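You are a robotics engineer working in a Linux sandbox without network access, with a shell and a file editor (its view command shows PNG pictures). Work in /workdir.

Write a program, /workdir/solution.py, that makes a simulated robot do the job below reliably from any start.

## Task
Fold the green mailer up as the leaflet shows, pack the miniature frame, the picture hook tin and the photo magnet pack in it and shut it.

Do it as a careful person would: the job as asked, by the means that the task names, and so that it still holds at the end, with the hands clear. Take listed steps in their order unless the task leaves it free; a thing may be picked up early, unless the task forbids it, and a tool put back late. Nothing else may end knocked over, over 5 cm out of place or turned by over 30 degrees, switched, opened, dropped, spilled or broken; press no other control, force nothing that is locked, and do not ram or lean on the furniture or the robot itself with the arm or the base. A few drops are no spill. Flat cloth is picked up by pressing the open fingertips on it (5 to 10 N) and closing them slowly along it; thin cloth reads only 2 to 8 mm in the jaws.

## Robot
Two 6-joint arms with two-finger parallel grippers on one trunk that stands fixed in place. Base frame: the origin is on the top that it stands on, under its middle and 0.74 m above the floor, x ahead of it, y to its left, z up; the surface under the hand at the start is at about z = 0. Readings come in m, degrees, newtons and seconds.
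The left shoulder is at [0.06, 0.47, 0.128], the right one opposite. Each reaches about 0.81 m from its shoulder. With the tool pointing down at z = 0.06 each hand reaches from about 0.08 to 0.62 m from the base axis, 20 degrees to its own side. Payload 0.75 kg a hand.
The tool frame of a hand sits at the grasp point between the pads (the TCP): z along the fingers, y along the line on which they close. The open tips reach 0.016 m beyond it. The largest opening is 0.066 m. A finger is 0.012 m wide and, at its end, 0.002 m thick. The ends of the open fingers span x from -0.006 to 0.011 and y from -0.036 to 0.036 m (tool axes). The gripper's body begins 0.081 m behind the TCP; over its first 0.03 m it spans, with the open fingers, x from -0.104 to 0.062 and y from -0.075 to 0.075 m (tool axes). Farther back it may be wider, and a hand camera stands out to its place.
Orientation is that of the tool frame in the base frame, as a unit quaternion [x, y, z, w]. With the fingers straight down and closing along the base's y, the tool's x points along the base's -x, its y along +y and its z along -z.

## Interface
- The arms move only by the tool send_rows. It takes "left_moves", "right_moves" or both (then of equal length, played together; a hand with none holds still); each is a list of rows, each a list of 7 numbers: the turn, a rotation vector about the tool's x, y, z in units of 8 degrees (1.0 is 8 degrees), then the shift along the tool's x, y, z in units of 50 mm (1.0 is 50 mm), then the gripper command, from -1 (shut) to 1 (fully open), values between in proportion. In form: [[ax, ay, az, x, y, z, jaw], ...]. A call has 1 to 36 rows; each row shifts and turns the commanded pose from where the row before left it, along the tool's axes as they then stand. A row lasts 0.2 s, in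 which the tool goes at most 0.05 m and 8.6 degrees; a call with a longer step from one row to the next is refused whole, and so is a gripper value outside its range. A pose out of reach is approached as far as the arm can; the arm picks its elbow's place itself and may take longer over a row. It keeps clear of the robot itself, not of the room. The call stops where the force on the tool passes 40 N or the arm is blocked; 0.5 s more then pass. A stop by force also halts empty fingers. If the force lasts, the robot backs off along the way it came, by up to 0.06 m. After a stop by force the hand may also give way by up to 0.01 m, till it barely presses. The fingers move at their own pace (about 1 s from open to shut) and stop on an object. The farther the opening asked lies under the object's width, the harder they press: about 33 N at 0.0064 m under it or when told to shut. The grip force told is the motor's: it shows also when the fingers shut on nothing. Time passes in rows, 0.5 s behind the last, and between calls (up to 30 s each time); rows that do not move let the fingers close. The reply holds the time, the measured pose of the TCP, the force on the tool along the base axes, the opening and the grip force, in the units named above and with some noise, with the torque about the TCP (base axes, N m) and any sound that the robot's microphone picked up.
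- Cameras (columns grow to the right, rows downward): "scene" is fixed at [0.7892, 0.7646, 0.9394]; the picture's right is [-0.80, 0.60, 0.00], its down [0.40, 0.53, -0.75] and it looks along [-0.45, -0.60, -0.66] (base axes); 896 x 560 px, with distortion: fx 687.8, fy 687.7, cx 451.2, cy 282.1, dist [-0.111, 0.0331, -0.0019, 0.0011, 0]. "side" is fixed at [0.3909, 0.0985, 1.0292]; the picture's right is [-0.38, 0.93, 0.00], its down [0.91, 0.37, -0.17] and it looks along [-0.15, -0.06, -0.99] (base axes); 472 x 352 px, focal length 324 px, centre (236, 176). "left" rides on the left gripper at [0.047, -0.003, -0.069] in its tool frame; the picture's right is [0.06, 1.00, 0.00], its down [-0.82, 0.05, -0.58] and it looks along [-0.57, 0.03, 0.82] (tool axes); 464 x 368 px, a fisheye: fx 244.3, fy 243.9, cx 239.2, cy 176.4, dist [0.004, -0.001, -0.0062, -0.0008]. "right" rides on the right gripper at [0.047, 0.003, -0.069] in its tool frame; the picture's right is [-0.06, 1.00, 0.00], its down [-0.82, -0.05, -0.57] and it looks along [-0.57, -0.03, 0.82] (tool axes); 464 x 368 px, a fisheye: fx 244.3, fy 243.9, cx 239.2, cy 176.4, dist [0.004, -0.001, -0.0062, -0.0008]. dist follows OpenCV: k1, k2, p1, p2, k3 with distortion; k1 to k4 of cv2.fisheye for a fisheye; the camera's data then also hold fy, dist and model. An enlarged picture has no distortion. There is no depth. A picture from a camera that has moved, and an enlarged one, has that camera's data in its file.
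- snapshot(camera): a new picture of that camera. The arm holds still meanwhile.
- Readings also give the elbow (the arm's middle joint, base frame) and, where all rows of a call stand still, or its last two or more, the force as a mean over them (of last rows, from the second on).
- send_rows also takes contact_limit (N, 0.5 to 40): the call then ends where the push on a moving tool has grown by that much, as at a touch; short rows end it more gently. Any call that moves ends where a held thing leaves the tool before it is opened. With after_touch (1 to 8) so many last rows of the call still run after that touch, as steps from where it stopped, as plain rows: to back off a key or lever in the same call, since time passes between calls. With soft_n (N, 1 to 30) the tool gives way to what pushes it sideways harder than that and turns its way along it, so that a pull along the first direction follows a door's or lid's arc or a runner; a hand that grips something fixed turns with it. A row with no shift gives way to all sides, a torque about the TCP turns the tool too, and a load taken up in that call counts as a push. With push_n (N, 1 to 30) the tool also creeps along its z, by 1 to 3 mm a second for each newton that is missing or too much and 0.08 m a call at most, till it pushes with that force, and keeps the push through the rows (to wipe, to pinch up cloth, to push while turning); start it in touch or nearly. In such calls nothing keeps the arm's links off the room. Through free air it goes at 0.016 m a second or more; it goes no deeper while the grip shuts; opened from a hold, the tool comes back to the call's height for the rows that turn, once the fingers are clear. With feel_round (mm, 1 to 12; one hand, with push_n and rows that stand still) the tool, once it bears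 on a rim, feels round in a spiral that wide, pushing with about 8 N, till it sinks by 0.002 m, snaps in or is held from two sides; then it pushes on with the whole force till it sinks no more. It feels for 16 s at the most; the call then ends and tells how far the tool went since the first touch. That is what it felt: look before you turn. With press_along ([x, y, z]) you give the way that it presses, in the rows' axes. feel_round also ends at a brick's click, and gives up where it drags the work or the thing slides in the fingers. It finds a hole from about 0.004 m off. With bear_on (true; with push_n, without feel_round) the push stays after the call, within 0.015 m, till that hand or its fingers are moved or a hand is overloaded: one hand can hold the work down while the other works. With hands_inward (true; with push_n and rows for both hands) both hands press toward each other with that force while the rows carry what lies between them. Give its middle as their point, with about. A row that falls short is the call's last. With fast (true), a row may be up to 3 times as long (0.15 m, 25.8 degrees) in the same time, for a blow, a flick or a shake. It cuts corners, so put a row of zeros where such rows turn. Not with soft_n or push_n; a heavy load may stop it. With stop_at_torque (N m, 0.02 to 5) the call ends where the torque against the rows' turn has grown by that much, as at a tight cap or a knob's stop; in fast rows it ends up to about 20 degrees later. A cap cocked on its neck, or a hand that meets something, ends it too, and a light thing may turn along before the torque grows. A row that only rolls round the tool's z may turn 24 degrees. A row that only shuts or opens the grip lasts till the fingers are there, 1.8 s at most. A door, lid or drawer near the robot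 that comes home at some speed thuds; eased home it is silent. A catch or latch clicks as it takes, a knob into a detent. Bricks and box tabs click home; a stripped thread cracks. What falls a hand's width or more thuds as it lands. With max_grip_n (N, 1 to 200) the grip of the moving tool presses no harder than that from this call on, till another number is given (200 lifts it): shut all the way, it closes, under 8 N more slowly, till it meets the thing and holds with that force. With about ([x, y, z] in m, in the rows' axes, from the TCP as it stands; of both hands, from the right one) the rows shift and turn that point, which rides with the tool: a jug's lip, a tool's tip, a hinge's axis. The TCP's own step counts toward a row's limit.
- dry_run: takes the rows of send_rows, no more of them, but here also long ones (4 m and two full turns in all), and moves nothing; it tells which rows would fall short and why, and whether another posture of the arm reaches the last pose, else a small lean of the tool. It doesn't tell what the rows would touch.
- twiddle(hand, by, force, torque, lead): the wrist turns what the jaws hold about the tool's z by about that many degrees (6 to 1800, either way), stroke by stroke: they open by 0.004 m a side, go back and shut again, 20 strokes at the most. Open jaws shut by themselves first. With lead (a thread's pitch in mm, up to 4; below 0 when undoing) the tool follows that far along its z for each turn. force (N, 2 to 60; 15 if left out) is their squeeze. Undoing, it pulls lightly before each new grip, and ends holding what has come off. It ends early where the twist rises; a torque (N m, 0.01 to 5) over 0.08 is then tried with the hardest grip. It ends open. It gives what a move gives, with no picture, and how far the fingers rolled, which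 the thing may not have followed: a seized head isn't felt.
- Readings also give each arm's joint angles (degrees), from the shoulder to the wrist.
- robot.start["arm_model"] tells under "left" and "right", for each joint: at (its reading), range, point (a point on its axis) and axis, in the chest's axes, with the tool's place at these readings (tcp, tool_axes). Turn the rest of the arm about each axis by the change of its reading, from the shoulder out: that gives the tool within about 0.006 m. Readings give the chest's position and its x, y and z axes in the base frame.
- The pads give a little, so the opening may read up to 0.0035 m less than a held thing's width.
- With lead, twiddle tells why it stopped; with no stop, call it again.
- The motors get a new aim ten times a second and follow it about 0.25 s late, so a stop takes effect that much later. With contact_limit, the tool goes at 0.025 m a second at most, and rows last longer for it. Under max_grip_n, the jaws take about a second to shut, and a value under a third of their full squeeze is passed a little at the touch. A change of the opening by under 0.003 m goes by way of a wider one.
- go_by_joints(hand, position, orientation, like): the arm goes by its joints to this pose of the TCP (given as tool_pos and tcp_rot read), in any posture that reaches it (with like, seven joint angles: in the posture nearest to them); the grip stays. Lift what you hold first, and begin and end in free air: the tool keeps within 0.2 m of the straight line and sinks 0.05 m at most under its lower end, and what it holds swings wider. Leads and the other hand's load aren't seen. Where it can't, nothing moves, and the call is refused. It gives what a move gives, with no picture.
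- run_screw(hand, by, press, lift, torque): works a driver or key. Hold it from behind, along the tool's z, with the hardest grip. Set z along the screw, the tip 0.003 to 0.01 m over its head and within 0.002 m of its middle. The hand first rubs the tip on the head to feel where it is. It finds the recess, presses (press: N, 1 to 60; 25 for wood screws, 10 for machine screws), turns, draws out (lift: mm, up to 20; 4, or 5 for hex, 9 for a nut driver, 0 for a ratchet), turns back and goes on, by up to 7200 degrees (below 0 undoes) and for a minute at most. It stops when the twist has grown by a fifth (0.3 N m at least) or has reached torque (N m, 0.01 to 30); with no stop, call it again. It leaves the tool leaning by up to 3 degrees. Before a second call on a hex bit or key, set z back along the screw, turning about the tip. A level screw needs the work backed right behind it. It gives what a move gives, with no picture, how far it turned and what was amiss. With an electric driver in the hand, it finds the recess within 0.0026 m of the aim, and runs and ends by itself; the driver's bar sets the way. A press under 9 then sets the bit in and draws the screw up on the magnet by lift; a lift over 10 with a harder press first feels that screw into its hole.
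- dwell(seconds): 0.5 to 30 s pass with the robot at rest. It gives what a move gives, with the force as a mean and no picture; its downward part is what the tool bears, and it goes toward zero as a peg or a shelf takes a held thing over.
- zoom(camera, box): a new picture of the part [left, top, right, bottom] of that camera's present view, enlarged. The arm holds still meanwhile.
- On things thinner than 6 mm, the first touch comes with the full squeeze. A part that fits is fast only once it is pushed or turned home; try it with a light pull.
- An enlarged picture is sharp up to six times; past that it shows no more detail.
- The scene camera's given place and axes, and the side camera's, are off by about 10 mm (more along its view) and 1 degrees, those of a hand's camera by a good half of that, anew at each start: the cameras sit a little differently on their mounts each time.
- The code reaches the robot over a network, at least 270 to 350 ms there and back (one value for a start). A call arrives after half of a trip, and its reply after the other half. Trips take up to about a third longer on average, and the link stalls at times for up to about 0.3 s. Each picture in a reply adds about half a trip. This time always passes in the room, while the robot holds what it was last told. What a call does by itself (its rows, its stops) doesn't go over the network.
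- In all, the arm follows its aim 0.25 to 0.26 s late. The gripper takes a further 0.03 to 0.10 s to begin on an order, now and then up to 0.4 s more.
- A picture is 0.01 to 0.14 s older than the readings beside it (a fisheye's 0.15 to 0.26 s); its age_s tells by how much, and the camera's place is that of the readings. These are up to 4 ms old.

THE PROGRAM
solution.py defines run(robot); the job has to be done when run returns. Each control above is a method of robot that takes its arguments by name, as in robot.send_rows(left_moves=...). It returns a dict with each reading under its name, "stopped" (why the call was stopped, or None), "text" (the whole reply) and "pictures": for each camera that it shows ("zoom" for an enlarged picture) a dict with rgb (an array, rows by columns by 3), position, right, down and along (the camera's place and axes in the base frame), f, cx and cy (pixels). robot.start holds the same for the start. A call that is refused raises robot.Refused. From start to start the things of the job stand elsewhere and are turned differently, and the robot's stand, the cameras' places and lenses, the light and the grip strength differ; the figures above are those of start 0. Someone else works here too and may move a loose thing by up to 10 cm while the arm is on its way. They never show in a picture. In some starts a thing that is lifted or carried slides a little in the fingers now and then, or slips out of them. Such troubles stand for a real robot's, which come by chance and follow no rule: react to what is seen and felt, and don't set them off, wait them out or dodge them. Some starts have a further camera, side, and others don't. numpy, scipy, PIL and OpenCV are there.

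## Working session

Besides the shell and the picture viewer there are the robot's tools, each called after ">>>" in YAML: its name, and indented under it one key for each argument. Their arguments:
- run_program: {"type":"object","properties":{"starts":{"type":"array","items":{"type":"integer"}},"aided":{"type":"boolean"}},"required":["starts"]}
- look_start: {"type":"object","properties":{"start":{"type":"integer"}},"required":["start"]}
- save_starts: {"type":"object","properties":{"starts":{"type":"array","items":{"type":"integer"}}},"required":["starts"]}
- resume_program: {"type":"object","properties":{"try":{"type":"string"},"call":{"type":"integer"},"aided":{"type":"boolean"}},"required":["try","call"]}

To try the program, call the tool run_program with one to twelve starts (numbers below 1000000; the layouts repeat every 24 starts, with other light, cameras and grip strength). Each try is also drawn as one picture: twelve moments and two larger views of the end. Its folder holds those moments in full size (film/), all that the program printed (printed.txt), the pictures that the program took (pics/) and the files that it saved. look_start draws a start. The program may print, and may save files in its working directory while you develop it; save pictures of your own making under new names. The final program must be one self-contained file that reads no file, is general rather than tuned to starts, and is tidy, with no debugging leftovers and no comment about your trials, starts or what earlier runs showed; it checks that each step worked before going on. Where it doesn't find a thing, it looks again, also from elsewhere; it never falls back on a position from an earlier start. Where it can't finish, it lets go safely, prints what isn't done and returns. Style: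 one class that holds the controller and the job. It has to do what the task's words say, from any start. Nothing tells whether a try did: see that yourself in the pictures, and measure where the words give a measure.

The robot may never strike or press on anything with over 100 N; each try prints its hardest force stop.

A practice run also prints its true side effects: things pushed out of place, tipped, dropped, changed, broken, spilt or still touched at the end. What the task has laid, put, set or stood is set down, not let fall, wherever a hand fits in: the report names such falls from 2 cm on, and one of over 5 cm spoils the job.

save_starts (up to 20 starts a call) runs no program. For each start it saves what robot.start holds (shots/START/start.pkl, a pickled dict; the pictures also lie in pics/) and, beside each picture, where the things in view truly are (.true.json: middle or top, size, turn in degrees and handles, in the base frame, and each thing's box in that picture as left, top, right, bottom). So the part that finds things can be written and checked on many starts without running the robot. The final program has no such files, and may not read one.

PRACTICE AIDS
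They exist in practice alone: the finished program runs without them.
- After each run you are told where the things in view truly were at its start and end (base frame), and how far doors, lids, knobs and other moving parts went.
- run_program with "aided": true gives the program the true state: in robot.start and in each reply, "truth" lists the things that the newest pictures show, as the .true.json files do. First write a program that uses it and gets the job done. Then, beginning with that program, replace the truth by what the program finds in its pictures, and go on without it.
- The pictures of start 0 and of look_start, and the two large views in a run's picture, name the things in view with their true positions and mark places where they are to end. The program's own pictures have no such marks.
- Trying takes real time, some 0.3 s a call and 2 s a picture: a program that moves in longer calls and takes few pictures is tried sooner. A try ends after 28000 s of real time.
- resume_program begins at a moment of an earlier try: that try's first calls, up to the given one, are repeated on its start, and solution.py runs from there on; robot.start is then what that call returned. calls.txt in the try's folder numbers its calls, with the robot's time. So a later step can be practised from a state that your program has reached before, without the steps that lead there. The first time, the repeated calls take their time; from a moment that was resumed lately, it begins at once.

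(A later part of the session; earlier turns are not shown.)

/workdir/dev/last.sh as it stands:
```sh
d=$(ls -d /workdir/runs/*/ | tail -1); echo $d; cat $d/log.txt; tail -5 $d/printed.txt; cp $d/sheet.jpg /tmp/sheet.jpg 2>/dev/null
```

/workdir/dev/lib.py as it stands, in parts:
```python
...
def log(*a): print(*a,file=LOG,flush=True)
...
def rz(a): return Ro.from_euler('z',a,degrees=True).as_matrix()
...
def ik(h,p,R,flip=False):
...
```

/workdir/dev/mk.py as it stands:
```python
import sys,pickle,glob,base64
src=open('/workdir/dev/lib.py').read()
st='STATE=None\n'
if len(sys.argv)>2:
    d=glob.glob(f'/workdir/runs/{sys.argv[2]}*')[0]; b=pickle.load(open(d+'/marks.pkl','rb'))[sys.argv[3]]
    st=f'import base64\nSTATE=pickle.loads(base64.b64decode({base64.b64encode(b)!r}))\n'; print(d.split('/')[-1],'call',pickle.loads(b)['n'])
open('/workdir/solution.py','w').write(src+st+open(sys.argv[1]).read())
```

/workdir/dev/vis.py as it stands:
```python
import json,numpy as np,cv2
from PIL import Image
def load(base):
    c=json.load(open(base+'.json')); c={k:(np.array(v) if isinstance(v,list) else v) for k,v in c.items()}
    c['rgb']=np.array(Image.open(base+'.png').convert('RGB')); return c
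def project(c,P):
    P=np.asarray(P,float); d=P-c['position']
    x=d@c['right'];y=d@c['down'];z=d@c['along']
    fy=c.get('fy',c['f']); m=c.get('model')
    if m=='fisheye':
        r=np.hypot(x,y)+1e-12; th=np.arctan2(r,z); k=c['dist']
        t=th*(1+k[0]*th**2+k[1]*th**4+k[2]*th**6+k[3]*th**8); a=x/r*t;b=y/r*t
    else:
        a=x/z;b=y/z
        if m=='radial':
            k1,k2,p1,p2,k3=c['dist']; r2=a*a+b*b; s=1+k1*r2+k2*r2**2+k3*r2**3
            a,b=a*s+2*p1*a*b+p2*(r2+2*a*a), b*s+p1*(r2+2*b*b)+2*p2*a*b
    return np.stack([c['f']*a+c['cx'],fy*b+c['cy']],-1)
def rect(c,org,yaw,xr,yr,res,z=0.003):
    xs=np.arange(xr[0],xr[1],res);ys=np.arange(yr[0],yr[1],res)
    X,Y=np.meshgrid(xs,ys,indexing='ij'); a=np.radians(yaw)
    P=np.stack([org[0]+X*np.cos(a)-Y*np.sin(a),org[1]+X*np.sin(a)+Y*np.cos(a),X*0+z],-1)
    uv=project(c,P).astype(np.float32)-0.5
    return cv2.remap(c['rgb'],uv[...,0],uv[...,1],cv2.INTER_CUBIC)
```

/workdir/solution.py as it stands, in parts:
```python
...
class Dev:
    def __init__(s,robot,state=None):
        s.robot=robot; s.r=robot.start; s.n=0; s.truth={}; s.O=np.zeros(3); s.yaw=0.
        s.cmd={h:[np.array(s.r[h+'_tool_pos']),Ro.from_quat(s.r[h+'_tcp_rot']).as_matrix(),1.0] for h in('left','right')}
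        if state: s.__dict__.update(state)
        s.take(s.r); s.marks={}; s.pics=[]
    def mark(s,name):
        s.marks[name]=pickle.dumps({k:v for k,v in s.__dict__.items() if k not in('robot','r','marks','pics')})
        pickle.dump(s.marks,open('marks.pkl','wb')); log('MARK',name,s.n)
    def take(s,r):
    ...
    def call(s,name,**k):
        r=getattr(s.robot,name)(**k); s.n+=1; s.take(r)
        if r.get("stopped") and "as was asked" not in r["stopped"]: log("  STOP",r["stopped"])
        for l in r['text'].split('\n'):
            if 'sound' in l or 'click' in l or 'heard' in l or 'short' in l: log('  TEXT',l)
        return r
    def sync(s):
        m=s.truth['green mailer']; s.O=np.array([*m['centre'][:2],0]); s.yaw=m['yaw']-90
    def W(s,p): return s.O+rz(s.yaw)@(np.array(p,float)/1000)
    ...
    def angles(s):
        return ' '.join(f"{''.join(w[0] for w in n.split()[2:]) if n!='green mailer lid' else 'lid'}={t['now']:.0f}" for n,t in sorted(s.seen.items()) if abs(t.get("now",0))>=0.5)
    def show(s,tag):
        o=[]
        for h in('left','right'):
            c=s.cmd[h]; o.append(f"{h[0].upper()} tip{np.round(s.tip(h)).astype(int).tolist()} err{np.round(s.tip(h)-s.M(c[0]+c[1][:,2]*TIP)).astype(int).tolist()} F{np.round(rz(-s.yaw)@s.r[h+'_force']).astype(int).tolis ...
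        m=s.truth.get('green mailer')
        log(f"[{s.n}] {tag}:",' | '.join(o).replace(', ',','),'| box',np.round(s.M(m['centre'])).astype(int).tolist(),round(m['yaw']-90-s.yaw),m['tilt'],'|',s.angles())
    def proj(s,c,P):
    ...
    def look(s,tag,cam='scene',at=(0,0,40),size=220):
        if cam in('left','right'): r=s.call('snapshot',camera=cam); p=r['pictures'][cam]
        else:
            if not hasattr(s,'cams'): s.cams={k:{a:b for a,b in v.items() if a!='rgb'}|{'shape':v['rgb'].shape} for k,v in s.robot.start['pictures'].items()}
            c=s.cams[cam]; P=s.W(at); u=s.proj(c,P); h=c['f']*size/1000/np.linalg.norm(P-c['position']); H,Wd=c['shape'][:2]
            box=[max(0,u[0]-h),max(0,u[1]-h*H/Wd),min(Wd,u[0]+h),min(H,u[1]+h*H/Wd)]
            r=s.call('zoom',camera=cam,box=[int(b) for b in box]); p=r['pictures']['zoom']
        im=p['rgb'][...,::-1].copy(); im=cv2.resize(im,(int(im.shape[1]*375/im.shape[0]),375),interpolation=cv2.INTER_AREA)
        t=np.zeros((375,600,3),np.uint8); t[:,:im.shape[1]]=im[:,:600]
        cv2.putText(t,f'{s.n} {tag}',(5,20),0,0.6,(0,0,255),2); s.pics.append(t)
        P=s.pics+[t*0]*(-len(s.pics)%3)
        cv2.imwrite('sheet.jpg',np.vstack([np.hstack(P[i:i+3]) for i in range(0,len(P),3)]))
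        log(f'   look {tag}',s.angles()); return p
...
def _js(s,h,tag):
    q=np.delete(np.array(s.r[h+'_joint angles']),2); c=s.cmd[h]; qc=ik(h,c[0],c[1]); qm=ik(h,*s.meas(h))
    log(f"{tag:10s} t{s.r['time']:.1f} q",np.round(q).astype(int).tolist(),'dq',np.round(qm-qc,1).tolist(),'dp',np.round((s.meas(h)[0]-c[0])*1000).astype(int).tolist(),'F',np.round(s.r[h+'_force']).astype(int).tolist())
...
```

```bash
cd /workdir; cat > dev/pnp.py <<'E'
import os,sys; os.chdir('/tmp'); sys.path.insert(0,'/workdir/dev')
exec(open('/workdir/dev/lib.py').read())
from vis import project
from scipy.optimize import least_squares
from scipy.ndimage import map_coordinates
np.set_printoptions(precision=1,suppress=True,linewidth=200)
HALF=[(-300,0),(-300,58),(-298.5,65.5),(-294,72),(-287.5,76.5),(-280,78),(-236,78),(-236,83),(-229,83),(-206.3,145.5),(-175,145.5),(-155.6,129),(-143,116),(-136,105.5),(-130.5,92),(-127,91.6),(-124.4,92),(-122.5,119),(-108.5,143.8),(-63,143.8),(-59,140),(-57.5,140),(-57.5,166.5),(-54,166.5),(-51,242.5),
 (51,242.5),(54,166.5),(57.5,166.5),(57.5,140),(59,140),(63,143.8),(109.5,143.8),(123.5,119),(125.5,92),(127.5,91.6),(127.5,11),(121,9),(116.5,0)]
OUT=np.array(HALF+[(x,-y) for x,y in HALF[::-1][1:-1]])
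SLOTS=[np.array([(x-12,y-2.5),(x+12,y-2.5),(x+12,y+2.5),(x-12,y+2.5)]) for x in(-29.5,29.5) for y in(-87.7,87.7)]
def samples(step=4):
    P=[];N=[]
    for poly in[OUT]+SLOTS:
        for a,b in zip(poly,np.roll(poly,-1,0)):
            L=np.linalg.norm(b-a)
            if L<6: continue
            t=(b-a)/L
            for u in np.linspace(2.5,L-2.5,max(1,int(L/step))): P.append(a+t*u); N.append([-t[1],t[0]])
    P=np.array(P);N=np.array(N)
    return np.c_[P,np.full(len(P),2.9)]/1000,np.c_[N,np.zeros(len(P))]
SP,SN=samples()
def green(rgb):
    f=cv2.GaussianBlur(rgb.astype(np.float32),(0,0),0.7); return (f[...,1]-f[...,0])/(f[...,1]+f[...,0]+40),f.sum(-1)/3
def moved(c,x):
    R=Ro.from_rotvec(x[:3]).as_matrix(); d=dict(c); d['position']=c['position']+x[3:]
    for k in('right','down','along'): d[k]=R@c[k]
    return d
def fit(c,P,N,x0=np.zeros(6),ranges=(30,20,10,5,3,3)):
    g,lum=green(c['rgb']); x=x0.copy(); H,W=g.shape
    for rg in ranges:
        cc=moved(c,x); u=project(cc,P); n=project(cc,P+N*0.001)-u
        t=project(cc,P+np.cross(N,[0,0,1])*0.001)-u; t/=np.linalg.norm(t,axis=1)[:,None]; m=np.c_[-t[:,1],t[:,0]]; m*=np.sign((m*n).sum(1))[:,None]
        ok=(u[:,0]>3)&(u[:,0]<W-3)&(u[:,1]>3)&(u[:,1]<H-3)&((P-cc['position'])@cc['along']>0.02)
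        s=np.arange(-rg-2,rg+2.1,0.5); q=u[:,None]+s[None,:,None]*m[:,None]-0.5
        G=map_coordinates(g,[q[...,1],q[...,0]],order=1,cval=np.nan); 
        D=np.nan_to_num(G[:,:-6]-G[:,6:])*(G[:,:-6]>0.06)*(G[:,6:]<-0.01)
        k=(D*(1-0.5*abs(s[3:-3])/rg)).argmax(1); i=np.arange(len(k)); ok&=D[i,k]>0.1
        w=np.clip(G[:,:-1]-G[:,1:],0,None); sm=(s[1:]+s[:-1])/2; w=np.nan_to_num(w)*(abs(sm[None]-s[3:-3][k][:,None])<2.6); off=(w*sm).sum(1)/(w.sum(1)+1e-9)
        e=(u+off[:,None]*m)[ok]; mm_=m[ok]; Pk=P[ok]
        if ok.sum()<20: return None
        f=lambda x:np.r_[((project(moved(c,x),Pk)-e)*mm_).sum(1),x[:3]/0.08,x[3:]/0.02]
        r=least_squares(f,x,loss='cauchy',f_scale=max(rg/5,0.6),x_scale=[1,1,1,.2,.2,.2]); x=r.x
    res=f(x)[:-6]; cov=np.linalg.inv(r.jac.T@r.jac)*0.25
    return x,int((abs(res)<1).sum()),int(ok.sum()),np.sqrt(np.diag(cov)),Pk,res
if __name__=='__main__':
  OUTD=[]
  for st in(2,4,16):
    Z=pickle.load(open(f'/workdir/runs/011_start{st}/id.pkl','rb')); R=rz(Z['yaw']); P=SP@R.T+Z['O']; N=SN@R.T; ims=[]
    for d in Z['D']:
        if 'pic' not in d: continue
        c=d['pic']; best=None
        for k in range(5):
            x0=np.zeros(6)
            if k: x0[:3]=np.random.normal(size=3)*0.04
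            r=fit(c,P,N,x0)
            if r and(best is None or r[1]>best[1]): best=r
        if best is None or best[1]<70: continue
        x=best[0]; p,Rt=d['m1']; tip=p+Rt[:,2]*0.015; dt=x[3:]+Ro.from_rotvec(x[:3]).apply(tip-c['position'])+c['position']-tip
        OUTD.append(dict(st=st,h=d['h'],x=x,n=best[1],m=d['m1'],cpos=c['position'],F=d['F'],q=d['q'],m0=d['m0'],sd=best[3],Pk=(best[4]-Z['O'])@R,res=best[5]))
        if st==4 and d['j']==0: print(d['h'][0],np.round(ik(d['h'],p,Rt)).astype(int),best[1:3],'rot',np.degrees(x[:3]),'rotT',np.degrees(Rt.T@x[:3]),'tip',dt*1000,'tipT',Rt.T@dt*1000)
        im=c['rgb'][...,::-1].copy()
        for u in project(moved(c,x),P): 
            if abs(u).max()<1000: im[int(np.clip(u[1],0,367)),int(np.clip(u[0],0,463))]=(0,0,255)
        ims.append(im)
    cv2.imwrite(f'/tmp/p{st}.jpg',np.vstack([np.hstack(ims[i:i+12:4]) for i in(0,20)]))
  pickle.dump(OUTD,open('/workdir/dev/pnp.pkl','wb')); print(len(OUTD))
E
time python3 dev/pnp.py
```

```text
l [60 25 70 -9 76 60] (216, 216) rot [ 2.  -0.4 -0.3] rotT [-1.9 -0.3  0.7] tip [-7.5  5.7  7.1] tipT [ 6.   5.  -8.8]
l [ 61  51  28   1 102 -31] (212, 212) rot [ 1.6 -1.2  0.4] rotT [-1.1  1.7 -0.5] tip [ 4.5 15.5  8.8] tipT [15.7  3.8 -8.8]
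l [54 11 95 21 65 28] (239, 262) rot [ 1.7 -0.1 -1.2] rotT [-1.7  0.9  0.9] tip [-5.1 12.9  5.2] tipT [ 9.4  8.2 -8.1]
l [ 44   9 107  34  71  14] (261, 293) rot [ 1.7  0.4 -1.8] rotT [-1.9  1.5  0.8] tip [-4.2 13.6  6.5] tipT [10.2  8.1 -8.6]
l [ 46  33  65  37  89 -43] (200, 201) rot [ 1.5 -0.1 -1.1] rotT [0.  1.9 0.2] tip [ 5.5 16.8 -2.9] tipT [15.8  5.7 -6.5]
l [ 54  31  67   0  82 -46] (269, 269) rot [ 1.5 -0.7 -0.4] rotT [-0.5  1.6  0.5] tip [ 8.2 15.3  7. ] tipT [16.5  5.3 -7. ]
l [  52   19   84    8   77 -106] (249, 257) rot [ 1.5 -0.3 -0.6] rotT [1.3 0.9 0.4] tip [15.5  8.2  3.6] tipT [16.9 -0.9 -5.9]
l [ 63  30  59  11  90 -46] (228, 247) rot [ 1.3 -0.6 -0.6] rotT [-0.   1.5  0.5] tip [12.7 15.8  4.5] tipT [18.2  6.  -8. ]
l [  57   20   91   14   49 -133] (196, 202) rot [ 1.4 -0.2 -1.1] rotT [ 1.4 -0.3  1.1] tip [12.7  2.9  5.1] tipT [12.8 -1.4 -5.4]
l [ 48   2 110  16  49  23] (247, 250) rot [ 1.9  0.2 -1.3] rotT [-1.5  1.2  1.2] tip [-8.4 11.7  2.7] tipT [10.4  6.8 -7.8]
l [ 59  21  78  10  83 -26] (299, 310) rot [ 1.5 -0.7 -0.8] rotT [-0.8  1.6  0.6] tip [ 7.1 17.4  5.3] tipT [16.1  7.9 -7.7]
l [60 30 65 -5 71 79] (150, 151) rot [ 1.6 -0.9 -0.6] rotT [-1.1 -1.1  1. ] tip [-9.4  3.   4.6] tipT [ 7.3  4.5 -6.7]
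l [ 47  -4 115  17  41  58] (190, 194) rot [ 1.9  0.9 -1.4] rotT [-2.1  0.9  1.1] tip [-9.2  4.6  5.6] tipT [ 6.9  3.5 -8.8]
l [66  7 99 -2 62  0] (266, 285) rot [ 1.4 -0.9 -0.6] rotT [-1.2  0.9  0.9] tip [ 2.8 17.2  3.7] tipT [13.6  9.4 -6.7]
r [  60    1  105    1   66 -104] (145, 166) rot [1.  2.8 0.5] rotT [ 0.2 -3.  -0. ] tip [  5.  -10.9  12.2] tipT [  8.    7.4 -13.2]
r [  71   17   92   -1   54 -116] (127, 143) rot [-0.1  2.6  0.2] rotT [ 0.1 -2.5  0.5] tip [10.2 -9.3 12.9] tipT [ 10.8   7.  -13.8]
r [ 50  11 100  30  59  19] (122, 126) rot [1.9 1.4 0.6] rotT [-2.2  1.  -0.3] tip [ -4.9 -12.4  16.2] tipT [  9.4  -1.7 -18.7]
r [ 71  28  71 -31  59 108] (123, 125) rot [-1.9  3.1 -0.2] rotT [ 3.1  1.9 -0.2] tip [-8.1 -9.3  2. ] tipT [ 1.  -9.5 -8.2]
r [46  9 94 28 74 36] (187, 198) rot [2.2 1.7 1. ] rotT [-2.   2.  -0.8] tip [-4.9 -9.7 19.4] tipT [ 10.5  -1.3 -19.5]
r [57 50 33  5 88 81] (116, 119) rot [0.6 3.5 2.2] rotT [ 0.9  3.8 -1.5] tip [-5.1 -6.5 14.9] tipT [  3.   -5.5 -15.8]
r [ 69  18  90  -1  68 -23] (138, 148) rot [0.2 3.  0.6] rotT [-3.  -0.3 -0.4] tip [  1.5 -17.7  10.7] tipT [ 17.   -1.5 -11.8]
r [ 70  11 100  -6  45 -91] (101, 105) rot [-0.6  2.3  0.1] rotT [-1.2 -1.9  0.6] tip [ 11.4 -14.8  11.4] tipT [ 16.2   6.3 -13.3]
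r [53 19 86  8 71 32] (157, 171) rot [0.8 3.2 0.5] rotT [-1.8  2.8 -0.1] tip [ -6.2 -10.4  15.4] tipT [  9.7  -5.7 -16. ]
r [ 75   8 108 -14  55  59] (171, 179) rot [-1.2  3.1 -0.3] rotT [-0.   3.4  0.4] tip [ -8.5 -16.7   7.7] tipT [ 11.9 -12.  -11.2]
r [68 44 45 -2 90 -1] (108, 111) rot [-0.1  3.2  1.5] rotT [-2.9  1.2 -1.5] tip [ -0.2 -14.5  11.5] tipT [ 13.4  -5.4 -11.6]
r [70 26 82 -4 65 75] (166, 172) rot [-0.6  3.4  0.4] rotT [ 0.8  3.4 -0.1] tip [ -6.6 -10.3  12. ] tipT [  4.8  -9.2 -13.6]
r [67 25 80 10 71 78] (189, 204) rot [0.5 3.5 0.9] rotT [ 0.5  3.6 -0.5] tip [-4.2 -6.9 17.5] tipT [  5.1  -6.  -17.6]
r [53 24 78 -3 73 71] (144, 149) rot [0.5 3.4 0.9] rotT [ 0.5  3.5 -0.7] tip [-10.3  -5.8  12.9] tipT [  7.   -7.8 -14.1]
160
real	0m56.520s
user	0m48.289s
sys	0m0.777s
```

View /tmp/p4.jpg

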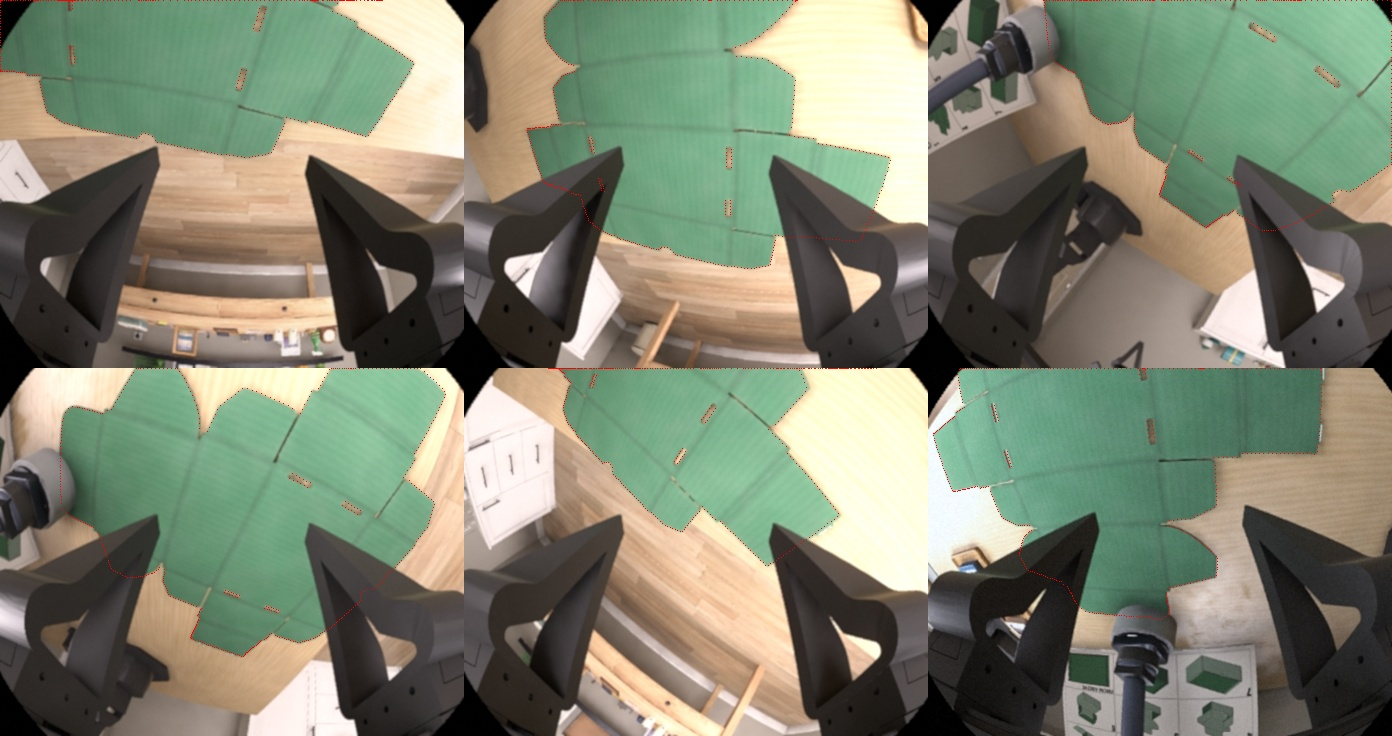

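```bash
cd /workdir; cat > dev/kin.py <<'E'
import os,sys; os.chdir('/tmp'); sys.path.insert(0,'/workdir/dev')
exec(open('/workdir/dev/lib.py').read())
from scipy.optimize import least_squares
np.set_printoptions(precision=1,suppress=True,linewidth=200)
def ry(a): return Ro.from_euler('y',a,degrees=True).as_matrix()
def fk(h,q,full=False):
    sg=1 if h=='left' else -1; S=np.array([0.06,0.47*sg,0.128]); A=rz(-sg*q[0])
    E=S+A@ry(q[1]+11.3)@[0,0,0.3059]; F=A@ry(q[1]+q[2]); W=E+F@[0,0,0.3]; G=F@rz(-sg*q[3]); R=G@ry(q[4])@rz(-sg*q[5])
    p=W+0.2*R[:,2]
    if full: return p,R,[(S,np.array([0,0,-sg])),(S,A[:,1]),(E,A[:,1]),(W,-sg*F[:,2]),(W,G[:,1]),(W,-sg*R[:,2])],E,W
    return p,R
def grav(h,q):
    p,R,ax,E,W=fk(h,q,True); S=ax[0][0]
    ms=[(1,S+0.65*(E-S),0.8),(2,E+0.6*(W-E),0.75),(5,W+0.08*R[:,2]-0.015*R[:,0],0.85)]
    return np.array([sum(np.cross(c-o,[0,0,-9.81*m])@a for k,c,m in ms if k>=j) for j,(o,a) in enumerate(ax)])
if __name__=='__main__':
  D=pickle.load(open('/workdir/dev/pnp.pkl','rb'))
  for st in(2,4,16):
   for h in('left','right'):
    d=[x for x in D if x['st']==st and x['h']==h and x['n']>100]
    for x in d: x['qq']=ik(h,*x['m']); x['g']=grav(h,x['qq']); x['dir']=np.sign(x['qq']-ik(h,*x['m0']))
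    def res(v,mode):
        o=[]
        for x in d:
            p,R=x['m']; dq=v[:6]+(mode>0)*v[12:18]*x['g']+(mode>1)*v[18:24]*x['dir']; p2,R2=fk(h,x['qq']+dq)
            c=p2+R2@(R.T@(x['cpos']-p)+v[6:9]/1000); Rc=R2@Ro.from_rotvec(np.radians(v[9:12])).as_matrix()@R.T
            Y=rz(v[24]); c=Y@(c-[.27,-.06,0])+[.27,-.06,0]; Rc=Y@Rc
            o.append(np.r_[(c-x['cpos']-x['x'][3:])*1000,np.degrees((Ro.from_matrix(Rc)*Ro.from_rotvec(x['x'][:3]).inv()).as_rotvec())*4])
        return np.array(o)
    for mode in(0,1,2):
        r=least_squares(lambda v:np.r_[res(v,mode).ravel(),v[:6]/3,v[6:9]/8,v[9:12]/0.7,v[12:24]/1.5,v[24]/0.3],np.zeros(25),loss='soft_l1'); v=r.x; e=res(v,mode)
        print(st,h[0],mode,len(d),'med',np.round(np.median(abs(e),0)*1.48,1),'dq',v[:6],'mount',v[6:12],*(('flex',np.round(v[13:18]*10)) if mode else ()),*(('bl',np.round(v[18:24]*10)) if mode>1 else ()))
E
python3 dev/kin.py
```

```text
2 l 0 27 med [1.  1.6 1.1 1.2 0.7 0.5] dq [ 0.2 -1.6  2.   1.8 -3.6 -0. ] mount [-1.7 -2.2 -6.6 -1.  -0.3  0. ]
2 l 1 27 med [1.2 1.4 1.6 1.  0.9 0.6] dq [ 0.2 -2.3  2.2  1.9 -3.5 -0.1] mount [-1.6 -2.2 -5.9 -1.  -0.3  0. ] flex [ 1. -0.  3. -2. -0.]
2 l 2 27 med [1.4 1.3 1.6 0.9 1.  0.6] dq [ 0.1 -2.4  2.1  2.  -3.3 -0.1] mount [-1.7 -1.9 -4.9 -1.  -0.3  0. ] flex [ 1. -0.  5. -4. -1.] bl [ 1.  0. -0.  0. -1.  1.]
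2 r 0 11 med [0.9 0.5 0.8 0.7 1.8 1.2] dq [ 0.1 -0.1 -0.2 -0.1  0.2  0.5] mount [-2.3 -0.2  1.9 -0.1 -0.1  0.1]
2 r 1 11 med [0.7 1.2 0.9 1.  1.3 1.1] dq [ 0.2  0.1  1.2 -0.3  0.3  0.6] mount [-1.9 -0.6  1.8 -0.2  0.1  0.1] flex [-0. -4. -2. -8.  9.]
2 r 2 11 med [0.8 1.2 0.8 1.4 1.4 0.6] dq [ 0.2  0.4  0.6 -0.3  0.3  0.6] mount [-2.  -0.5  0.9 -0.2  0.1  0.1] flex [ -1.  -2.  -2. -16.   7.] bl [-1.  0. -1. -0. -2.  1.]
4 l 0 28 med [1.  0.7 0.7 0.8 0.7 0.5] dq [-0.1  0.2 -0.3 -1.2  1.3  0.4] mount [10.9  1.8 -6.8 -0.3  0.1 -0. ]
4 l 1 28 med [1.2 0.8 0.7 0.7 0.6 0.5] dq [-0.1  0.2  2.4 -1.2  1.1  0.4] mount [11.1  1.7 -7.1 -0.3  0.1 -0. ] flex [ 0. -7. -4.  9. -1.]
4 l 2 28 med [1.1 0.7 0.7 0.6 0.7 0.5] dq [-0.1  0.1  2.  -1.2  1.1  0.4] mount [11.2  1.7 -6.9 -0.3  0.1 -0. ] flex [ 0. -6. -4.  9. -1.] bl [ 0.  0.  0.  0.  0. -0.]
4 r 0 27 med [1.3 1.5 0.8 0.8 0.9 0.6] dq [-1.9 -0.5  0.5  3.5  1.2 -3.2] mount [  8.7  -0.2 -12.2   0.4   0.1  -0.1]
4 r 1 27 med [1.4 1.5 0.8 0.9 0.8 0.7] dq [-2.  -0.7  2.   3.5  1.2 -3.2] mount [  8.7  -0.2 -12.1   0.4   0.1  -0.1] flex [ 0. -4.  0. -3.  6.]
4 r 2 27 med [1.3 1.4 0.9 0.9 0.8 0.7] dq [-2.  -0.8  2.   3.5  1.3 -3.2] mount [  8.7  -0.2 -12.1   0.3   0.1  -0.1] flex [ 0. -4. -0. -4.  6.] bl [ 0. -0.  0. -0.  0.  0.]
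16 l 0 25 med [0.8 1.1 1.2 0.8 0.9 0.6] dq [ 0.4 -0.4  0.4 -0.8 -0.9  2.6] mount [-4.2 -0.1  9.8 -0.2  0.7 -0.1]
16 l 1 25 med [0.8 1.1 1.4 0.7 0.8 0.5] dq [ 0.4 -0.5  0.3 -0.8 -0.9  2.5] mount [-4.1 -0.1  9.8 -0.2  0.8 -0.1] flex [ 0.  0. -2. -6.  5.]
16 l 2 25 med [0.8 1.  1.4 0.8 0.8 0.5] dq [ 0.4 -0.5  0.2 -0.8 -0.8  2.5] mount [-4.  -0.1 10.  -0.2  0.8 -0.1] flex [ 0.  0. -3. -5.  5.] bl [ 0. -0. -0. -0. -0. -1.]
16 r 0 26 med [2.5 2.1 1.3 1.5 1.8 1.2] dq [ 0.9  1.  -1.2 -3.6  2.1 -0.7] mount [  4.1  -2.8 -10.5  -0.7   0.3   0. ]
16 r 1 26 med [2.1 1.9 1.2 1.4 1.8 1.2] dq [ 0.9  0.8  0.8 -3.6  2.1 -0.7] mount [  4.1  -2.7 -10.5  -0.7   0.3   0. ] flex [ 0. -5. -2.  1. 32.]
16 r 2 26 med [2.2 1.8 1.4 1.3 1.8 0.9] dq [ 0.9  0.7  1.1 -3.6  2.1 -0.7] mount [  4.1  -2.7 -10.7  -0.7   0.3   0. ] flex [ 0. -6. -2. -5. 28.] bl [-0. -1.  1.  0. -0.  1.]
```

```bash
cd /workdir; cat > dev/fric2.py <<'E'
exec(open('/workdir/dev/kin.py').read().split("if __name__")[0])
np.set_printoptions(precision=3)
rows=[]
for st in(2,4,16):
  Z=pickle.load(open(f'/workdir/runs/011_start{st}/id.pkl','rb'))
  for h in('left','right'):
    for d in Z['D']:
        if d['h']!=h: continue
        if d['stop'] or 'short' in d['text']: break
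        q1=ik(h,*d['c1'][:2]); qm=ik(h,*d['m1']); q0=ik(h,*d['m0'])
        if q1 is None or qm is None or q0 is None: continue
        qe=ik(h,d['c1'][0]*0.8+d['c0'][0]*0.2,Slerp([0,1],Ro.from_matrix([d['c0'][1],d['c1'][1]]))(0.8).as_matrix())
        rows.append((qm-q1,qm-q0,q1-qe,grav(h,qm),np.full(6,d['j']),qm))
E,M,V,G,J,Q=np.array(rows).transpose(1,0,2)
for j in range(6):
  for name,sel in(('slow',J[:,0]>0),('fast',J[:,0]==0)):
    k=(abs(M[:,j])>0.7)&(V[:,j]*np.sign(M[:,j])>0.1)&sel; d=np.sign(M[k,j]); g=G[k,j]
    A=np.c_[np.ones(k.sum()),g,d,d*abs(g),V[k,j]*(name=='slow')]; c=np.linalg.lstsq(A,E[k,j],rcond=None)[0]
    print(j+1,name,k.sum(),'const,g,dir,dir|g|,v',c,'sd %.2f'%np.std(A@c-E[k,j]),'g %.2f %.2f'%(g.mean(),g.std()))
E
python3 dev/fric2.py
```

```text
1 slow 185 const,g,dir,dir|g|,v [ 0.074  0.    -0.088  0.    -0.061] sd 0.16 g 0.00 0.00
1 fast 74 const,g,dir,dir|g|,v [ 0.056  0.    -0.065  0.     0.   ] sd 0.16 g 0.00 0.00
2 slow 184 const,g,dir,dir|g|,v [-0.265  0.153 -0.247 -0.079  0.005] sd 0.20 g 6.81 1.37
2 fast 72 const,g,dir,dir|g|,v [-0.232  0.142 -0.591 -0.024  0.   ] sd 0.26 g 6.79 1.27
3 slow 203 const,g,dir,dir|g|,v [ 1.052 -0.255  0.204 -0.175  0.006] sd 0.39 g 3.82 0.16
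3 fast 74 const,g,dir,dir|g|,v [ 1.85  -0.455 -2.534  0.551  0.   ] sd 0.38 g 3.83 0.13
4 slow 185 const,g,dir,dir|g|,v [-0.876  0.154 -0.272  0.189 -0.039] sd 0.30 g -0.07 0.19
4 fast 75 const,g,dir,dir|g|,v [-0.839  0.313 -0.301  0.021  0.   ] sd 0.30 g -0.07 0.18
5 slow 221 const,g,dir,dir|g|,v [ 0.097  0.128 -0.139  0.027 -0.09 ] sd 0.30 g 0.14 0.12
5 fast 68 const,g,dir,dir|g|,v [-0.098  1.206 -0.09  -0.283  0.   ] sd 0.31 g 0.15 0.11
6 slow 206 const,g,dir,dir|g|,v [ 0.333  1.509 -0.207  0.342 -0.022] sd 0.36 g 0.01 0.04
6 fast 79 const,g,dir,dir|g|,v [ 0.332 -0.196 -0.212  0.644  0.   ] sd 0.32 g 0.01 0.03
```

```bash
cd /workdir; cat > dev/stiff.py <<'E'
exec(open('/workdir/dev/kin.py').read().split("if __name__")[0])
import re
np.set_printoptions(precision=2)
rows=[]
for st in(2,4,16):
  Z=pickle.load(open(f'/workdir/runs/011_start{st}/id.pkl','rb'))
  for h in('left','right'):
    rows=[]
    for d in Z['D']:
        if d['h']!=h: continue
        if d['stop'] or 'short' in d['text']: break
        q1=ik(h,*d['c1'][:2]); qm=ik(h,*d['m1'])
        if q1 is None or qm is None: continue
        T=np.array(eval(re.search(h+r'_torque: (.*)',d['text']).group(1))); p,R,ax,_,_=fk(h,qm,True)
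        tau=np.array([a@(T+np.cross(p-o,d['F'])) for o,a in ax]); rows.append((qm-q1,tau,grav(h,qm)))
    if len(rows)<10: continue
    E,T,G=np.array(rows).transpose(1,0,2); o=''
    for j in range(6):
        c=np.polyfit(np.radians(E[:,j]),T[:,j],1); o+=f' | {c[0]:.0f} r{np.corrcoef(E[:,j],T[:,j])[0,1]:.2f} sdT {T[:,j].std():.2f}'
    print(st,h[0],o)
E
python3 dev/stiff.py
```

```text
2 l  | 20 r0.10 sdT 0.60 | 36 r0.47 sdT 0.95 | 187 r0.76 sdT 2.04 | -4 r-0.16 sdT 0.17 | -33 r-0.13 sdT 1.40 | -0 r-0.02 sdT 0.04
2 r  | 17 r0.08 sdT 0.75 | -5 r-0.08 sdT 0.80 | 228 r0.82 sdT 2.71 | 2 r0.07 sdT 0.19 | -107 r-0.33 sdT 1.90 | -2 r-0.24 sdT 0.04
4 l  | 19 r0.09 sdT 0.74 | -20 r-0.37 sdT 0.74 | 232 r0.81 sdT 2.89 | 12 r0.40 sdT 0.19 | -156 r-0.41 sdT 2.16 | -2 r-0.32 sdT 0.03
4 r  | 22 r0.13 sdT 0.58 | -11 r-0.16 sdT 0.98 | 174 r0.77 sdT 2.66 | 10 r0.31 sdT 0.20 | -104 r-0.39 sdT 1.89 | -1 r-0.14 sdT 0.03
16 l  | 20 r0.11 sdT 0.52 | 16 r0.24 sdT 0.81 | 268 r0.85 sdT 2.34 | 10 r0.37 sdT 0.17 | -98 r-0.32 sdT 1.54 | -1 r-0.21 sdT 0.04
16 r  | 29 r0.15 sdT 0.53 | -15 r-0.24 sdT 0.82 | 236 r0.80 sdT 2.89 | 8 r0.26 sdT 0.21 | -98 r-0.35 sdT 1.93 | -1 r-0.15 sdT 0.05
```

```bash
cd /workdir; cp dev/lib.py dev/lib0.py; sed -i 's#dev/lib.py#dev/lib0.py#' dev/pnp.py dev/kin.py dev/fric.py; cat > dev/lib.py <<'E'
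import numpy as np, time, pickle, cv2
from scipy.spatial.transform import Rotation as Ro, Slerp
LOG=open('log.txt','w')
def log(*a): print(*a,file=LOG,flush=True)
def unit(v): v=np.asarray(v,float); return v/np.linalg.norm(v)
def rot(ax,a): return Ro.from_rotvec(unit(ax)*np.radians(a)).as_matrix()
def rz(a): c,s=np.cos(np.radians(a)),np.sin(np.radians(a)); return np.array([[c,-s,0],[s,c,0],[0,0,1]])
def ry(a): c,s=np.cos(np.radians(a)),np.sin(np.radians(a)); return np.array([[c,0,s],[0,1,0],[-s,0,c]])
def rx(a): c,s=np.cos(np.radians(a)),np.sin(np.radians(a)); return np.array([[1,0,0],[0,c,-s],[0,s,c]])
def frame(z,x=None,y=None):
    z=unit(z)
    if x is not None:
        x=unit(np.array(x,float)-z*np.dot(x,z)); y=np.cross(z,x)
    else:
        y=unit(np.array(y,float)-z*np.dot(y,z)); x=np.cross(y,z)
    return np.stack([x,y,z],1)
def lean(tilt,toward):
    t,a=np.radians([tilt,toward]); return np.array([np.sin(t)*np.cos(a),np.sin(t)*np.sin(a),-np.cos(t)])
def arc(hinge,dirv,r,a):
    a=np.radians(a); return np.array(hinge,float)+r*(np.cos(a)*np.array(dirv,float)+np.sin(a)*np.array([0,0,1.]))
def ri(v): return str(np.round(v).astype(int).tolist()).replace(' ','')
HANDS=('left','right'); SIDE={'left':1,'right':-1}
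K=np.array([43,265,227,10,37,10.4]); LO=np.array([-175,-104,2,-175,-105,-175]); HI=np.array([175,70,178,175,126,175])
def fk(h,q,full=False):
    sg=SIDE[h]; S=np.array([0.06,0.47*sg,0.128]); A=rz(-sg*q[0])
    E=S+A@ry(q[1]+11.3)[:,2]*0.3059; F=A@ry(q[1]+q[2]); W=E+F[:,2]*0.3; G=F@rz(-sg*q[3]); R=G@ry(q[4])@rz(-sg*q[5])
    p=W+0.2*R[:,2]
    if full: return p,R,[(S,np.array([0,0,-sg])),(S,A[:,1]),(E,A[:,1]),(W,-sg*F[:,2]),(W,G[:,1]),(W,-sg*R[:,2])]
    return p,R
def ik(h,p,R,near=None):
    sg=SIDE[h]; Wc=p-0.2*R[:,2]-[0.06,0.47*sg,0.128]
    az=np.degrees(np.arctan2(Wc[1],Wc[0])); r=np.hypot(*Wc[:2]); D=np.linalg.norm(Wc); a,b=0.3059,0.3
    if D>a+b: return None
    up=np.arctan2(r,Wc[2])-np.arccos((a*a+D*D-b*b)/(2*a*D)); fo=np.degrees(np.arctan2(r-a*np.sin(up),Wc[2]-a*np.cos(up)))
    M=(rz(az)@ry(fo)).T@R; e=np.degrees([np.arctan2(M[1,2],M[0,2]),np.arccos(np.clip(M[2,2],-1,1)),np.arctan2(M[2,1],-M[2,0])])
    q2=np.degrees(up)-11.3; q=np.array([-sg*az,q2,fo-q2,-sg*e[0],e[1],-sg*e[2]])
    if near is None: return q
    c=[q,q*[1,1,1,1,-1,1]+[0,0,0,180,0,180]]; c=[near+(x-near+180)%360-180 for x in c]
    return min(c,key=lambda x:abs(x-near).sum())
def lag(q,b):
    g=6.3*np.sin(np.radians(q[1]+11.3))+3.8*np.sin(np.radians(q[1]+q[2]))
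    return np.array([0.07,0.153*g-0.265,0.08,-0.88,0.11,0.34])-b*np.array([0.12,0.247+0.079*g,0.47,0.29,0.22,0.22])
class Pose:
    "p: fingertip point in the base frame (m), R: tool axes, jaw: opening in mm, F: force to exert"
    def __init__(s,p,R,jaw,F=(0,0,0)): s.p,s.R,s.jaw,s.F=np.array(p,float),R,jaw,np.array(F,float)
TIP=0.015
class Dev:
    def __init__(s,robot,state=None):
        s.robot=robot; s.r=robot.start; s.n=0; s.truth={}; s.O=np.zeros(3); s.yaw=0.
        s.dq={h:np.zeros(6) for h in HANDS}; s.cmd={}; s.at={}; s.b={}; s.qd={}; s.trim={}
        if state: s.__dict__.update(pickle.loads(state))
        else:
            s.cams={k:{a:b for a,b in v.items() if a!='rgb'}|{'shape':v['rgb'].shape} for k,v in robot.start['pictures'].items()}
            for h in HANDS: s.resync(h); s.at[h].jaw=66
        s.take(s.r); s.marks={}; s.pics=[]
    def read(s,h): return np.array(s.r[h+'_tool_pos']),Ro.from_quat(s.r[h+'_tcp_rot']).as_matrix()
    def q(s,h):
        j=np.delete(s.r[h+'_joint angles'],2); q=ik(h,*s.read(h),near=j); return (j if q is None else q)+s.dq[h]
    def here(s,h):
        p,R=fk(h,s.q(h)); return Pose(p+R[:,2]*TIP,R,s.at[h].jaw if h in s.at else 66)
    def resync(s,h):
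        s.cmd[h]=s.read(h); s.at[h]=s.here(h); s.qd[h]=s.q(h); s.b[h]=np.zeros(6); s.trim[h]=np.zeros(6)
    def setdq(s,h,dq): s.dq[h]=np.array(dq,float); s.at[h]=s.here(h); s.qd[h]=s.q(h)
    def mark(s,name):
        s.marks[name]=(s.n,pickle.dumps({k:v for k,v in s.__dict__.items() if k not in('robot','r','marks','pics','at')}|{'at_':{h:vars(a) for h,a in s.at.items()}}))
        pickle.dump(s.marks,open('marks.pkl','wb')); log('MARK',name,s.n)
    def take(s,r):
        if hasattr(s,'at_'): s.at={h:Pose(**a) for h,a in s.at_.items()}; del s.at_
        if 'time' in r: s.r=r
        s.seen={t['name']:t for t in r.get('truth',[])}; s.truth.update(s.seen)
    def call(s,name,**k):
        r=getattr(s.robot,name)(**k); s.n+=1; s.take(r)
        if r.get('stopped') and 'as was asked' not in r['stopped']: log('  STOP',r['stopped'][:150])
        for l in r['text'].split('\n'):
            if 'sound' in l or 'click' in l or 'heard' in l or 'short' in l: log('  TEXT',l[:170])
        return r
    def sync(s):
        m=s.truth['green mailer']; s.O=np.array([*m['centre'][:2],0]); s.yaw=m['yaw']-90
        f=[s.truth[n] for n in s.seen if n.startswith('green mailer ') and 'pivot' in s.truth[n] and n.endswith(('outer wall',))]
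        if f:
            d=(np.array(f[0]['pivot'])-s.O)*(1 if 'right' in f[0]['name'] else -1); s.yaw=(s.yaw+np.clip((np.degrees(np.arctan2(d[1],d[0]))-90-s.yaw+180)%360-180,-.5,.5)*0.6)
    def W(s,p): return s.O+rz(s.yaw)@(np.array(p,float)/1000)
    def M(s,p): return rz(-s.yaw)@(np.array(p)-s.O)*1000
    def pose(s,p,R,jaw=0,off=(0,0,0),F=(0,0,0)):
        R=rz(s.yaw)@R; return Pose(s.W(p)-R@np.array(off)/1000,R,jaw,rz(s.yaw)@F)
    def rel(s,h,d,jaw=None,F=None):
        a=s.at[h]; return Pose(a.p+rz(s.yaw)@np.array(d)/1000,a.R,a.jaw if jaw is None else jaw,a.F if F is None else rz(s.yaw)@F)
    def aim(s,h,g):
        q=ik(h,g.p-g.R[:,2]*TIP,g.R,s.qd[h])
        if q is None or (q<LO).any() or (q>HI).any(): raise RuntimeError(f'{h} cannot reach {s.M(g.p).round()} {q}')
        s.b[h]=np.clip(s.b[h]+(q-s.qd[h])/0.08,-1,1); s.qd[h]=q
        tau=np.array([a@np.cross(g.p-o,g.F) for o,a in fk(h,q,True)[2]])
        return fk(h,q-s.dq[h]-lag(q,s.b[h])+s.trim[h]+np.degrees(tau/K))
    def move(s,left=None,right=None,v=0.18,w=36,hold=0,**kw):
        paths={h:(p if isinstance(p,list) else [p]) for h,p in(('left',left),('right',right)) if p}
        for h in HANDS:
            if h not in paths and s.at[h].F.any() and not kw: paths[h]=[s.at[h]]
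        rows={h:[] for h in paths}
        for i in range(max(len(p) for p in paths.values())):
            goal={h:p[min(i,len(p)-1)] for h,p in paths.items()}; A=dict(s.at); turn={h:Ro.from_matrix(A[h].R.T@g.R).as_rotvec() for h,g in goal.items()}
            k=int(np.ceil(max(max(1,np.linalg.norm(g.p-A[h].p)/(v*0.2),np.degrees(np.linalg.norm(turn[h]))/(w*0.2)) for h,g in goal.items())-1e-6))
            for t in np.arange(1,k+1)/k:
                aims={h:s.aim(h,Pose(A[h].p+t*(g.p-A[h].p),A[h].R@Ro.from_rotvec(t*turn[h]).as_matrix(),g.jaw,A[h].F+t*(g.F-A[h].F))) for h,g in goal.items()}
                st={h:(a[0]-s.cmd[h][0],Ro.from_matrix(s.cmd[h][1].T@a[1]).as_rotvec()) for h,a in aims.items()}
                m=int(max(max(np.linalg.norm(d)/0.0495,np.linalg.norm(r)/0.148) for d,r in st.values()))+1
                for h,(d,r) in st.items():
                    for j in range(m):
                        R=s.cmd[h][1]@Ro.from_rotvec(r*j/m).as_matrix()
                        rows[h].append([*map(float,np.degrees(r)/8/m),*map(float,R.T@d/0.05/m),float(goal[h].jaw/33-1)])
                    s.cmd[h]=aims[h]
            s.at.update(goal)
        for h in rows: rows[h]+=[[0.]*6+[rows[h][-1][6]]]*hold
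        for i in range(0,len(next(iter(rows.values()))),36):
            r=s.call('send_rows',**{h+'_moves':x[i:i+36] for h,x in rows.items()},**kw)
            if r['stopped']:
                for h in HANDS: s.resync(h)
                break
        return r
    def angles(s):
        return ' '.join(f"{''.join(w[0] for w in n.split()[2:]) if n!='green mailer lid' else 'lid'}={t['now']:.0f}" for n,t in sorted(s.seen.items()) if abs(t.get('now',0))>=0.5)
    def show(s,tag):
        o=[f"{h[0].upper()} {ri(s.M(s.here(h).p))} e{ri(s.M(s.here(h).p)-s.M(s.at[h].p))} F{ri(rz(-s.yaw)@s.r[h+'_force'])} w{s.r[h+'_gripper_width']*1000:.0f}" for h in HANDS]
        m=s.truth.get('green mailer')
        log(f"[{s.n}] {tag}:",' | '.join(o),'| box',*((ri(s.M(m['centre'])),round(m['yaw']-90-s.yaw),m['tilt']) if m else ()),'|',s.angles())
    def proj(s,c,P):
        d=np.asarray(P)-c['position']; return np.array([c['f']*(d@c['right'])/(d@c['along'])+c['cx'],c['f']*(d@c['down'])/(d@c['along'])+c['cy']])
    def look(s,tag,cam='scene',at=(0,0,40),size=220):
        if cam in HANDS: r=s.call('snapshot',camera=cam); p=r['pictures'][cam]
        else:
            c=s.cams[cam]; P=s.W(at); u=s.proj(c,P); h=c['f']*size/1000/np.linalg.norm(P-c['position']); H,Wd=c['shape'][:2]
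            box=[max(0,u[0]-h),max(0,u[1]-h*H/Wd),min(Wd,u[0]+h),min(H,u[1]+h*H/Wd)]
            r=s.call('zoom',camera=cam,box=[int(b) for b in box]); p=r['pictures']['zoom']
        im=p['rgb'][...,::-1].copy(); im=cv2.resize(im,(int(im.shape[1]*300/im.shape[0]),300),interpolation=cv2.INTER_AREA)
        t=np.zeros((300,480,3),np.uint8); t[:,:im.shape[1]]=im[:,:480]
        cv2.putText(t,f'{s.n} {tag}',(5,20),0,0.6,(0,0,255),2); s.pics.append(t)
        P=s.pics+[t*0]*(-len(s.pics)%3)
        cv2.imwrite('sheet.jpg',np.vstack([np.hstack(P[i:i+3]) for i in range(0,len(P),3)]))
        return p
E
cat > dev/mk.py <<'E'
import sys,pickle,glob,base64
src=open('/workdir/dev/lib.py').read()
st='STATE=None\n'
if len(sys.argv)>2:
    d=glob.glob(f'/workdir/runs/{sys.argv[2]}*')[0]; n,b=pickle.load(open(d+'/marks.pkl','rb'))[sys.argv[3]]
    st=f'import base64\nSTATE=base64.b64decode({base64.b64encode(b)!r})\n'; print(d.split('/')[-1],'call',n)
open('/workdir/solution.py','w').write(src+st+open(sys.argv[1]).read())
E
cat > dev/e6.py <<'E'
def run(robot):
    s=Dev(robot); s.sync(); s.setdq('left',[.2,-1.6,2,1.8,-3.6,0])
    Rl=frame(lean(35,-90),x=(-1,0,0)); Rr=frame(lean(10,90),x=(-1,0,0))
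    s.move(right=[s.pose((142,-40,150),Rr),s.pose((142,-40,12),Rr)],left=[s.pose((-10,20,150),Rl),s.pose((-10,20,10),Rl)]); s.show('hover')
    s.move(left=[s.pose((-10,20,2),Rl),s.pose((-10,20,2),Rl,F=(0,0,-15))],right=[s.pose((142,-40,0),Rr),s.pose((142,-40,0),Rr,F=(0,0,-1))],v=0.04); s.show('down'); s.mark('down')
    s.move(right=[s.pose((133,-40,0),Rr,F=(-2,0,-1)),s.pose((133,-40,0),Rr,F=(-5,0,0))],v=0.04); s.show('slide')
    s.look('slid',at=(120,-40,10),size=80)
    H=(56.5,-40,1.5); off=np.array([6,0,-1])
    for a0,a1 in((0,20),(20,45),(45,70),(70,95)):
        s.move(right=[s.pose(arc(H,(1,0,0),71,a)+off,Rr,F=-arc((0,0,0),(1,0,0),4,a)) for a in np.arange(a0+5,a1+1,5)],v=0.06); s.show(f'lift {a1}')
        s.look(f'lift {a1}',at=(80,0,30),size=150)
    s.mark('up')
    s.move(right=[s.rel('right',(0,0,50),F=(0,0,0))]); s.show('off')
    for t in(1,3,8):
        s.call('dwell',seconds=t); s.show('wait')
    s.look('off',at=(80,0,30),size=150)
E
python3 dev/mk.py dev/e6.py
```

```text
(no output)
```

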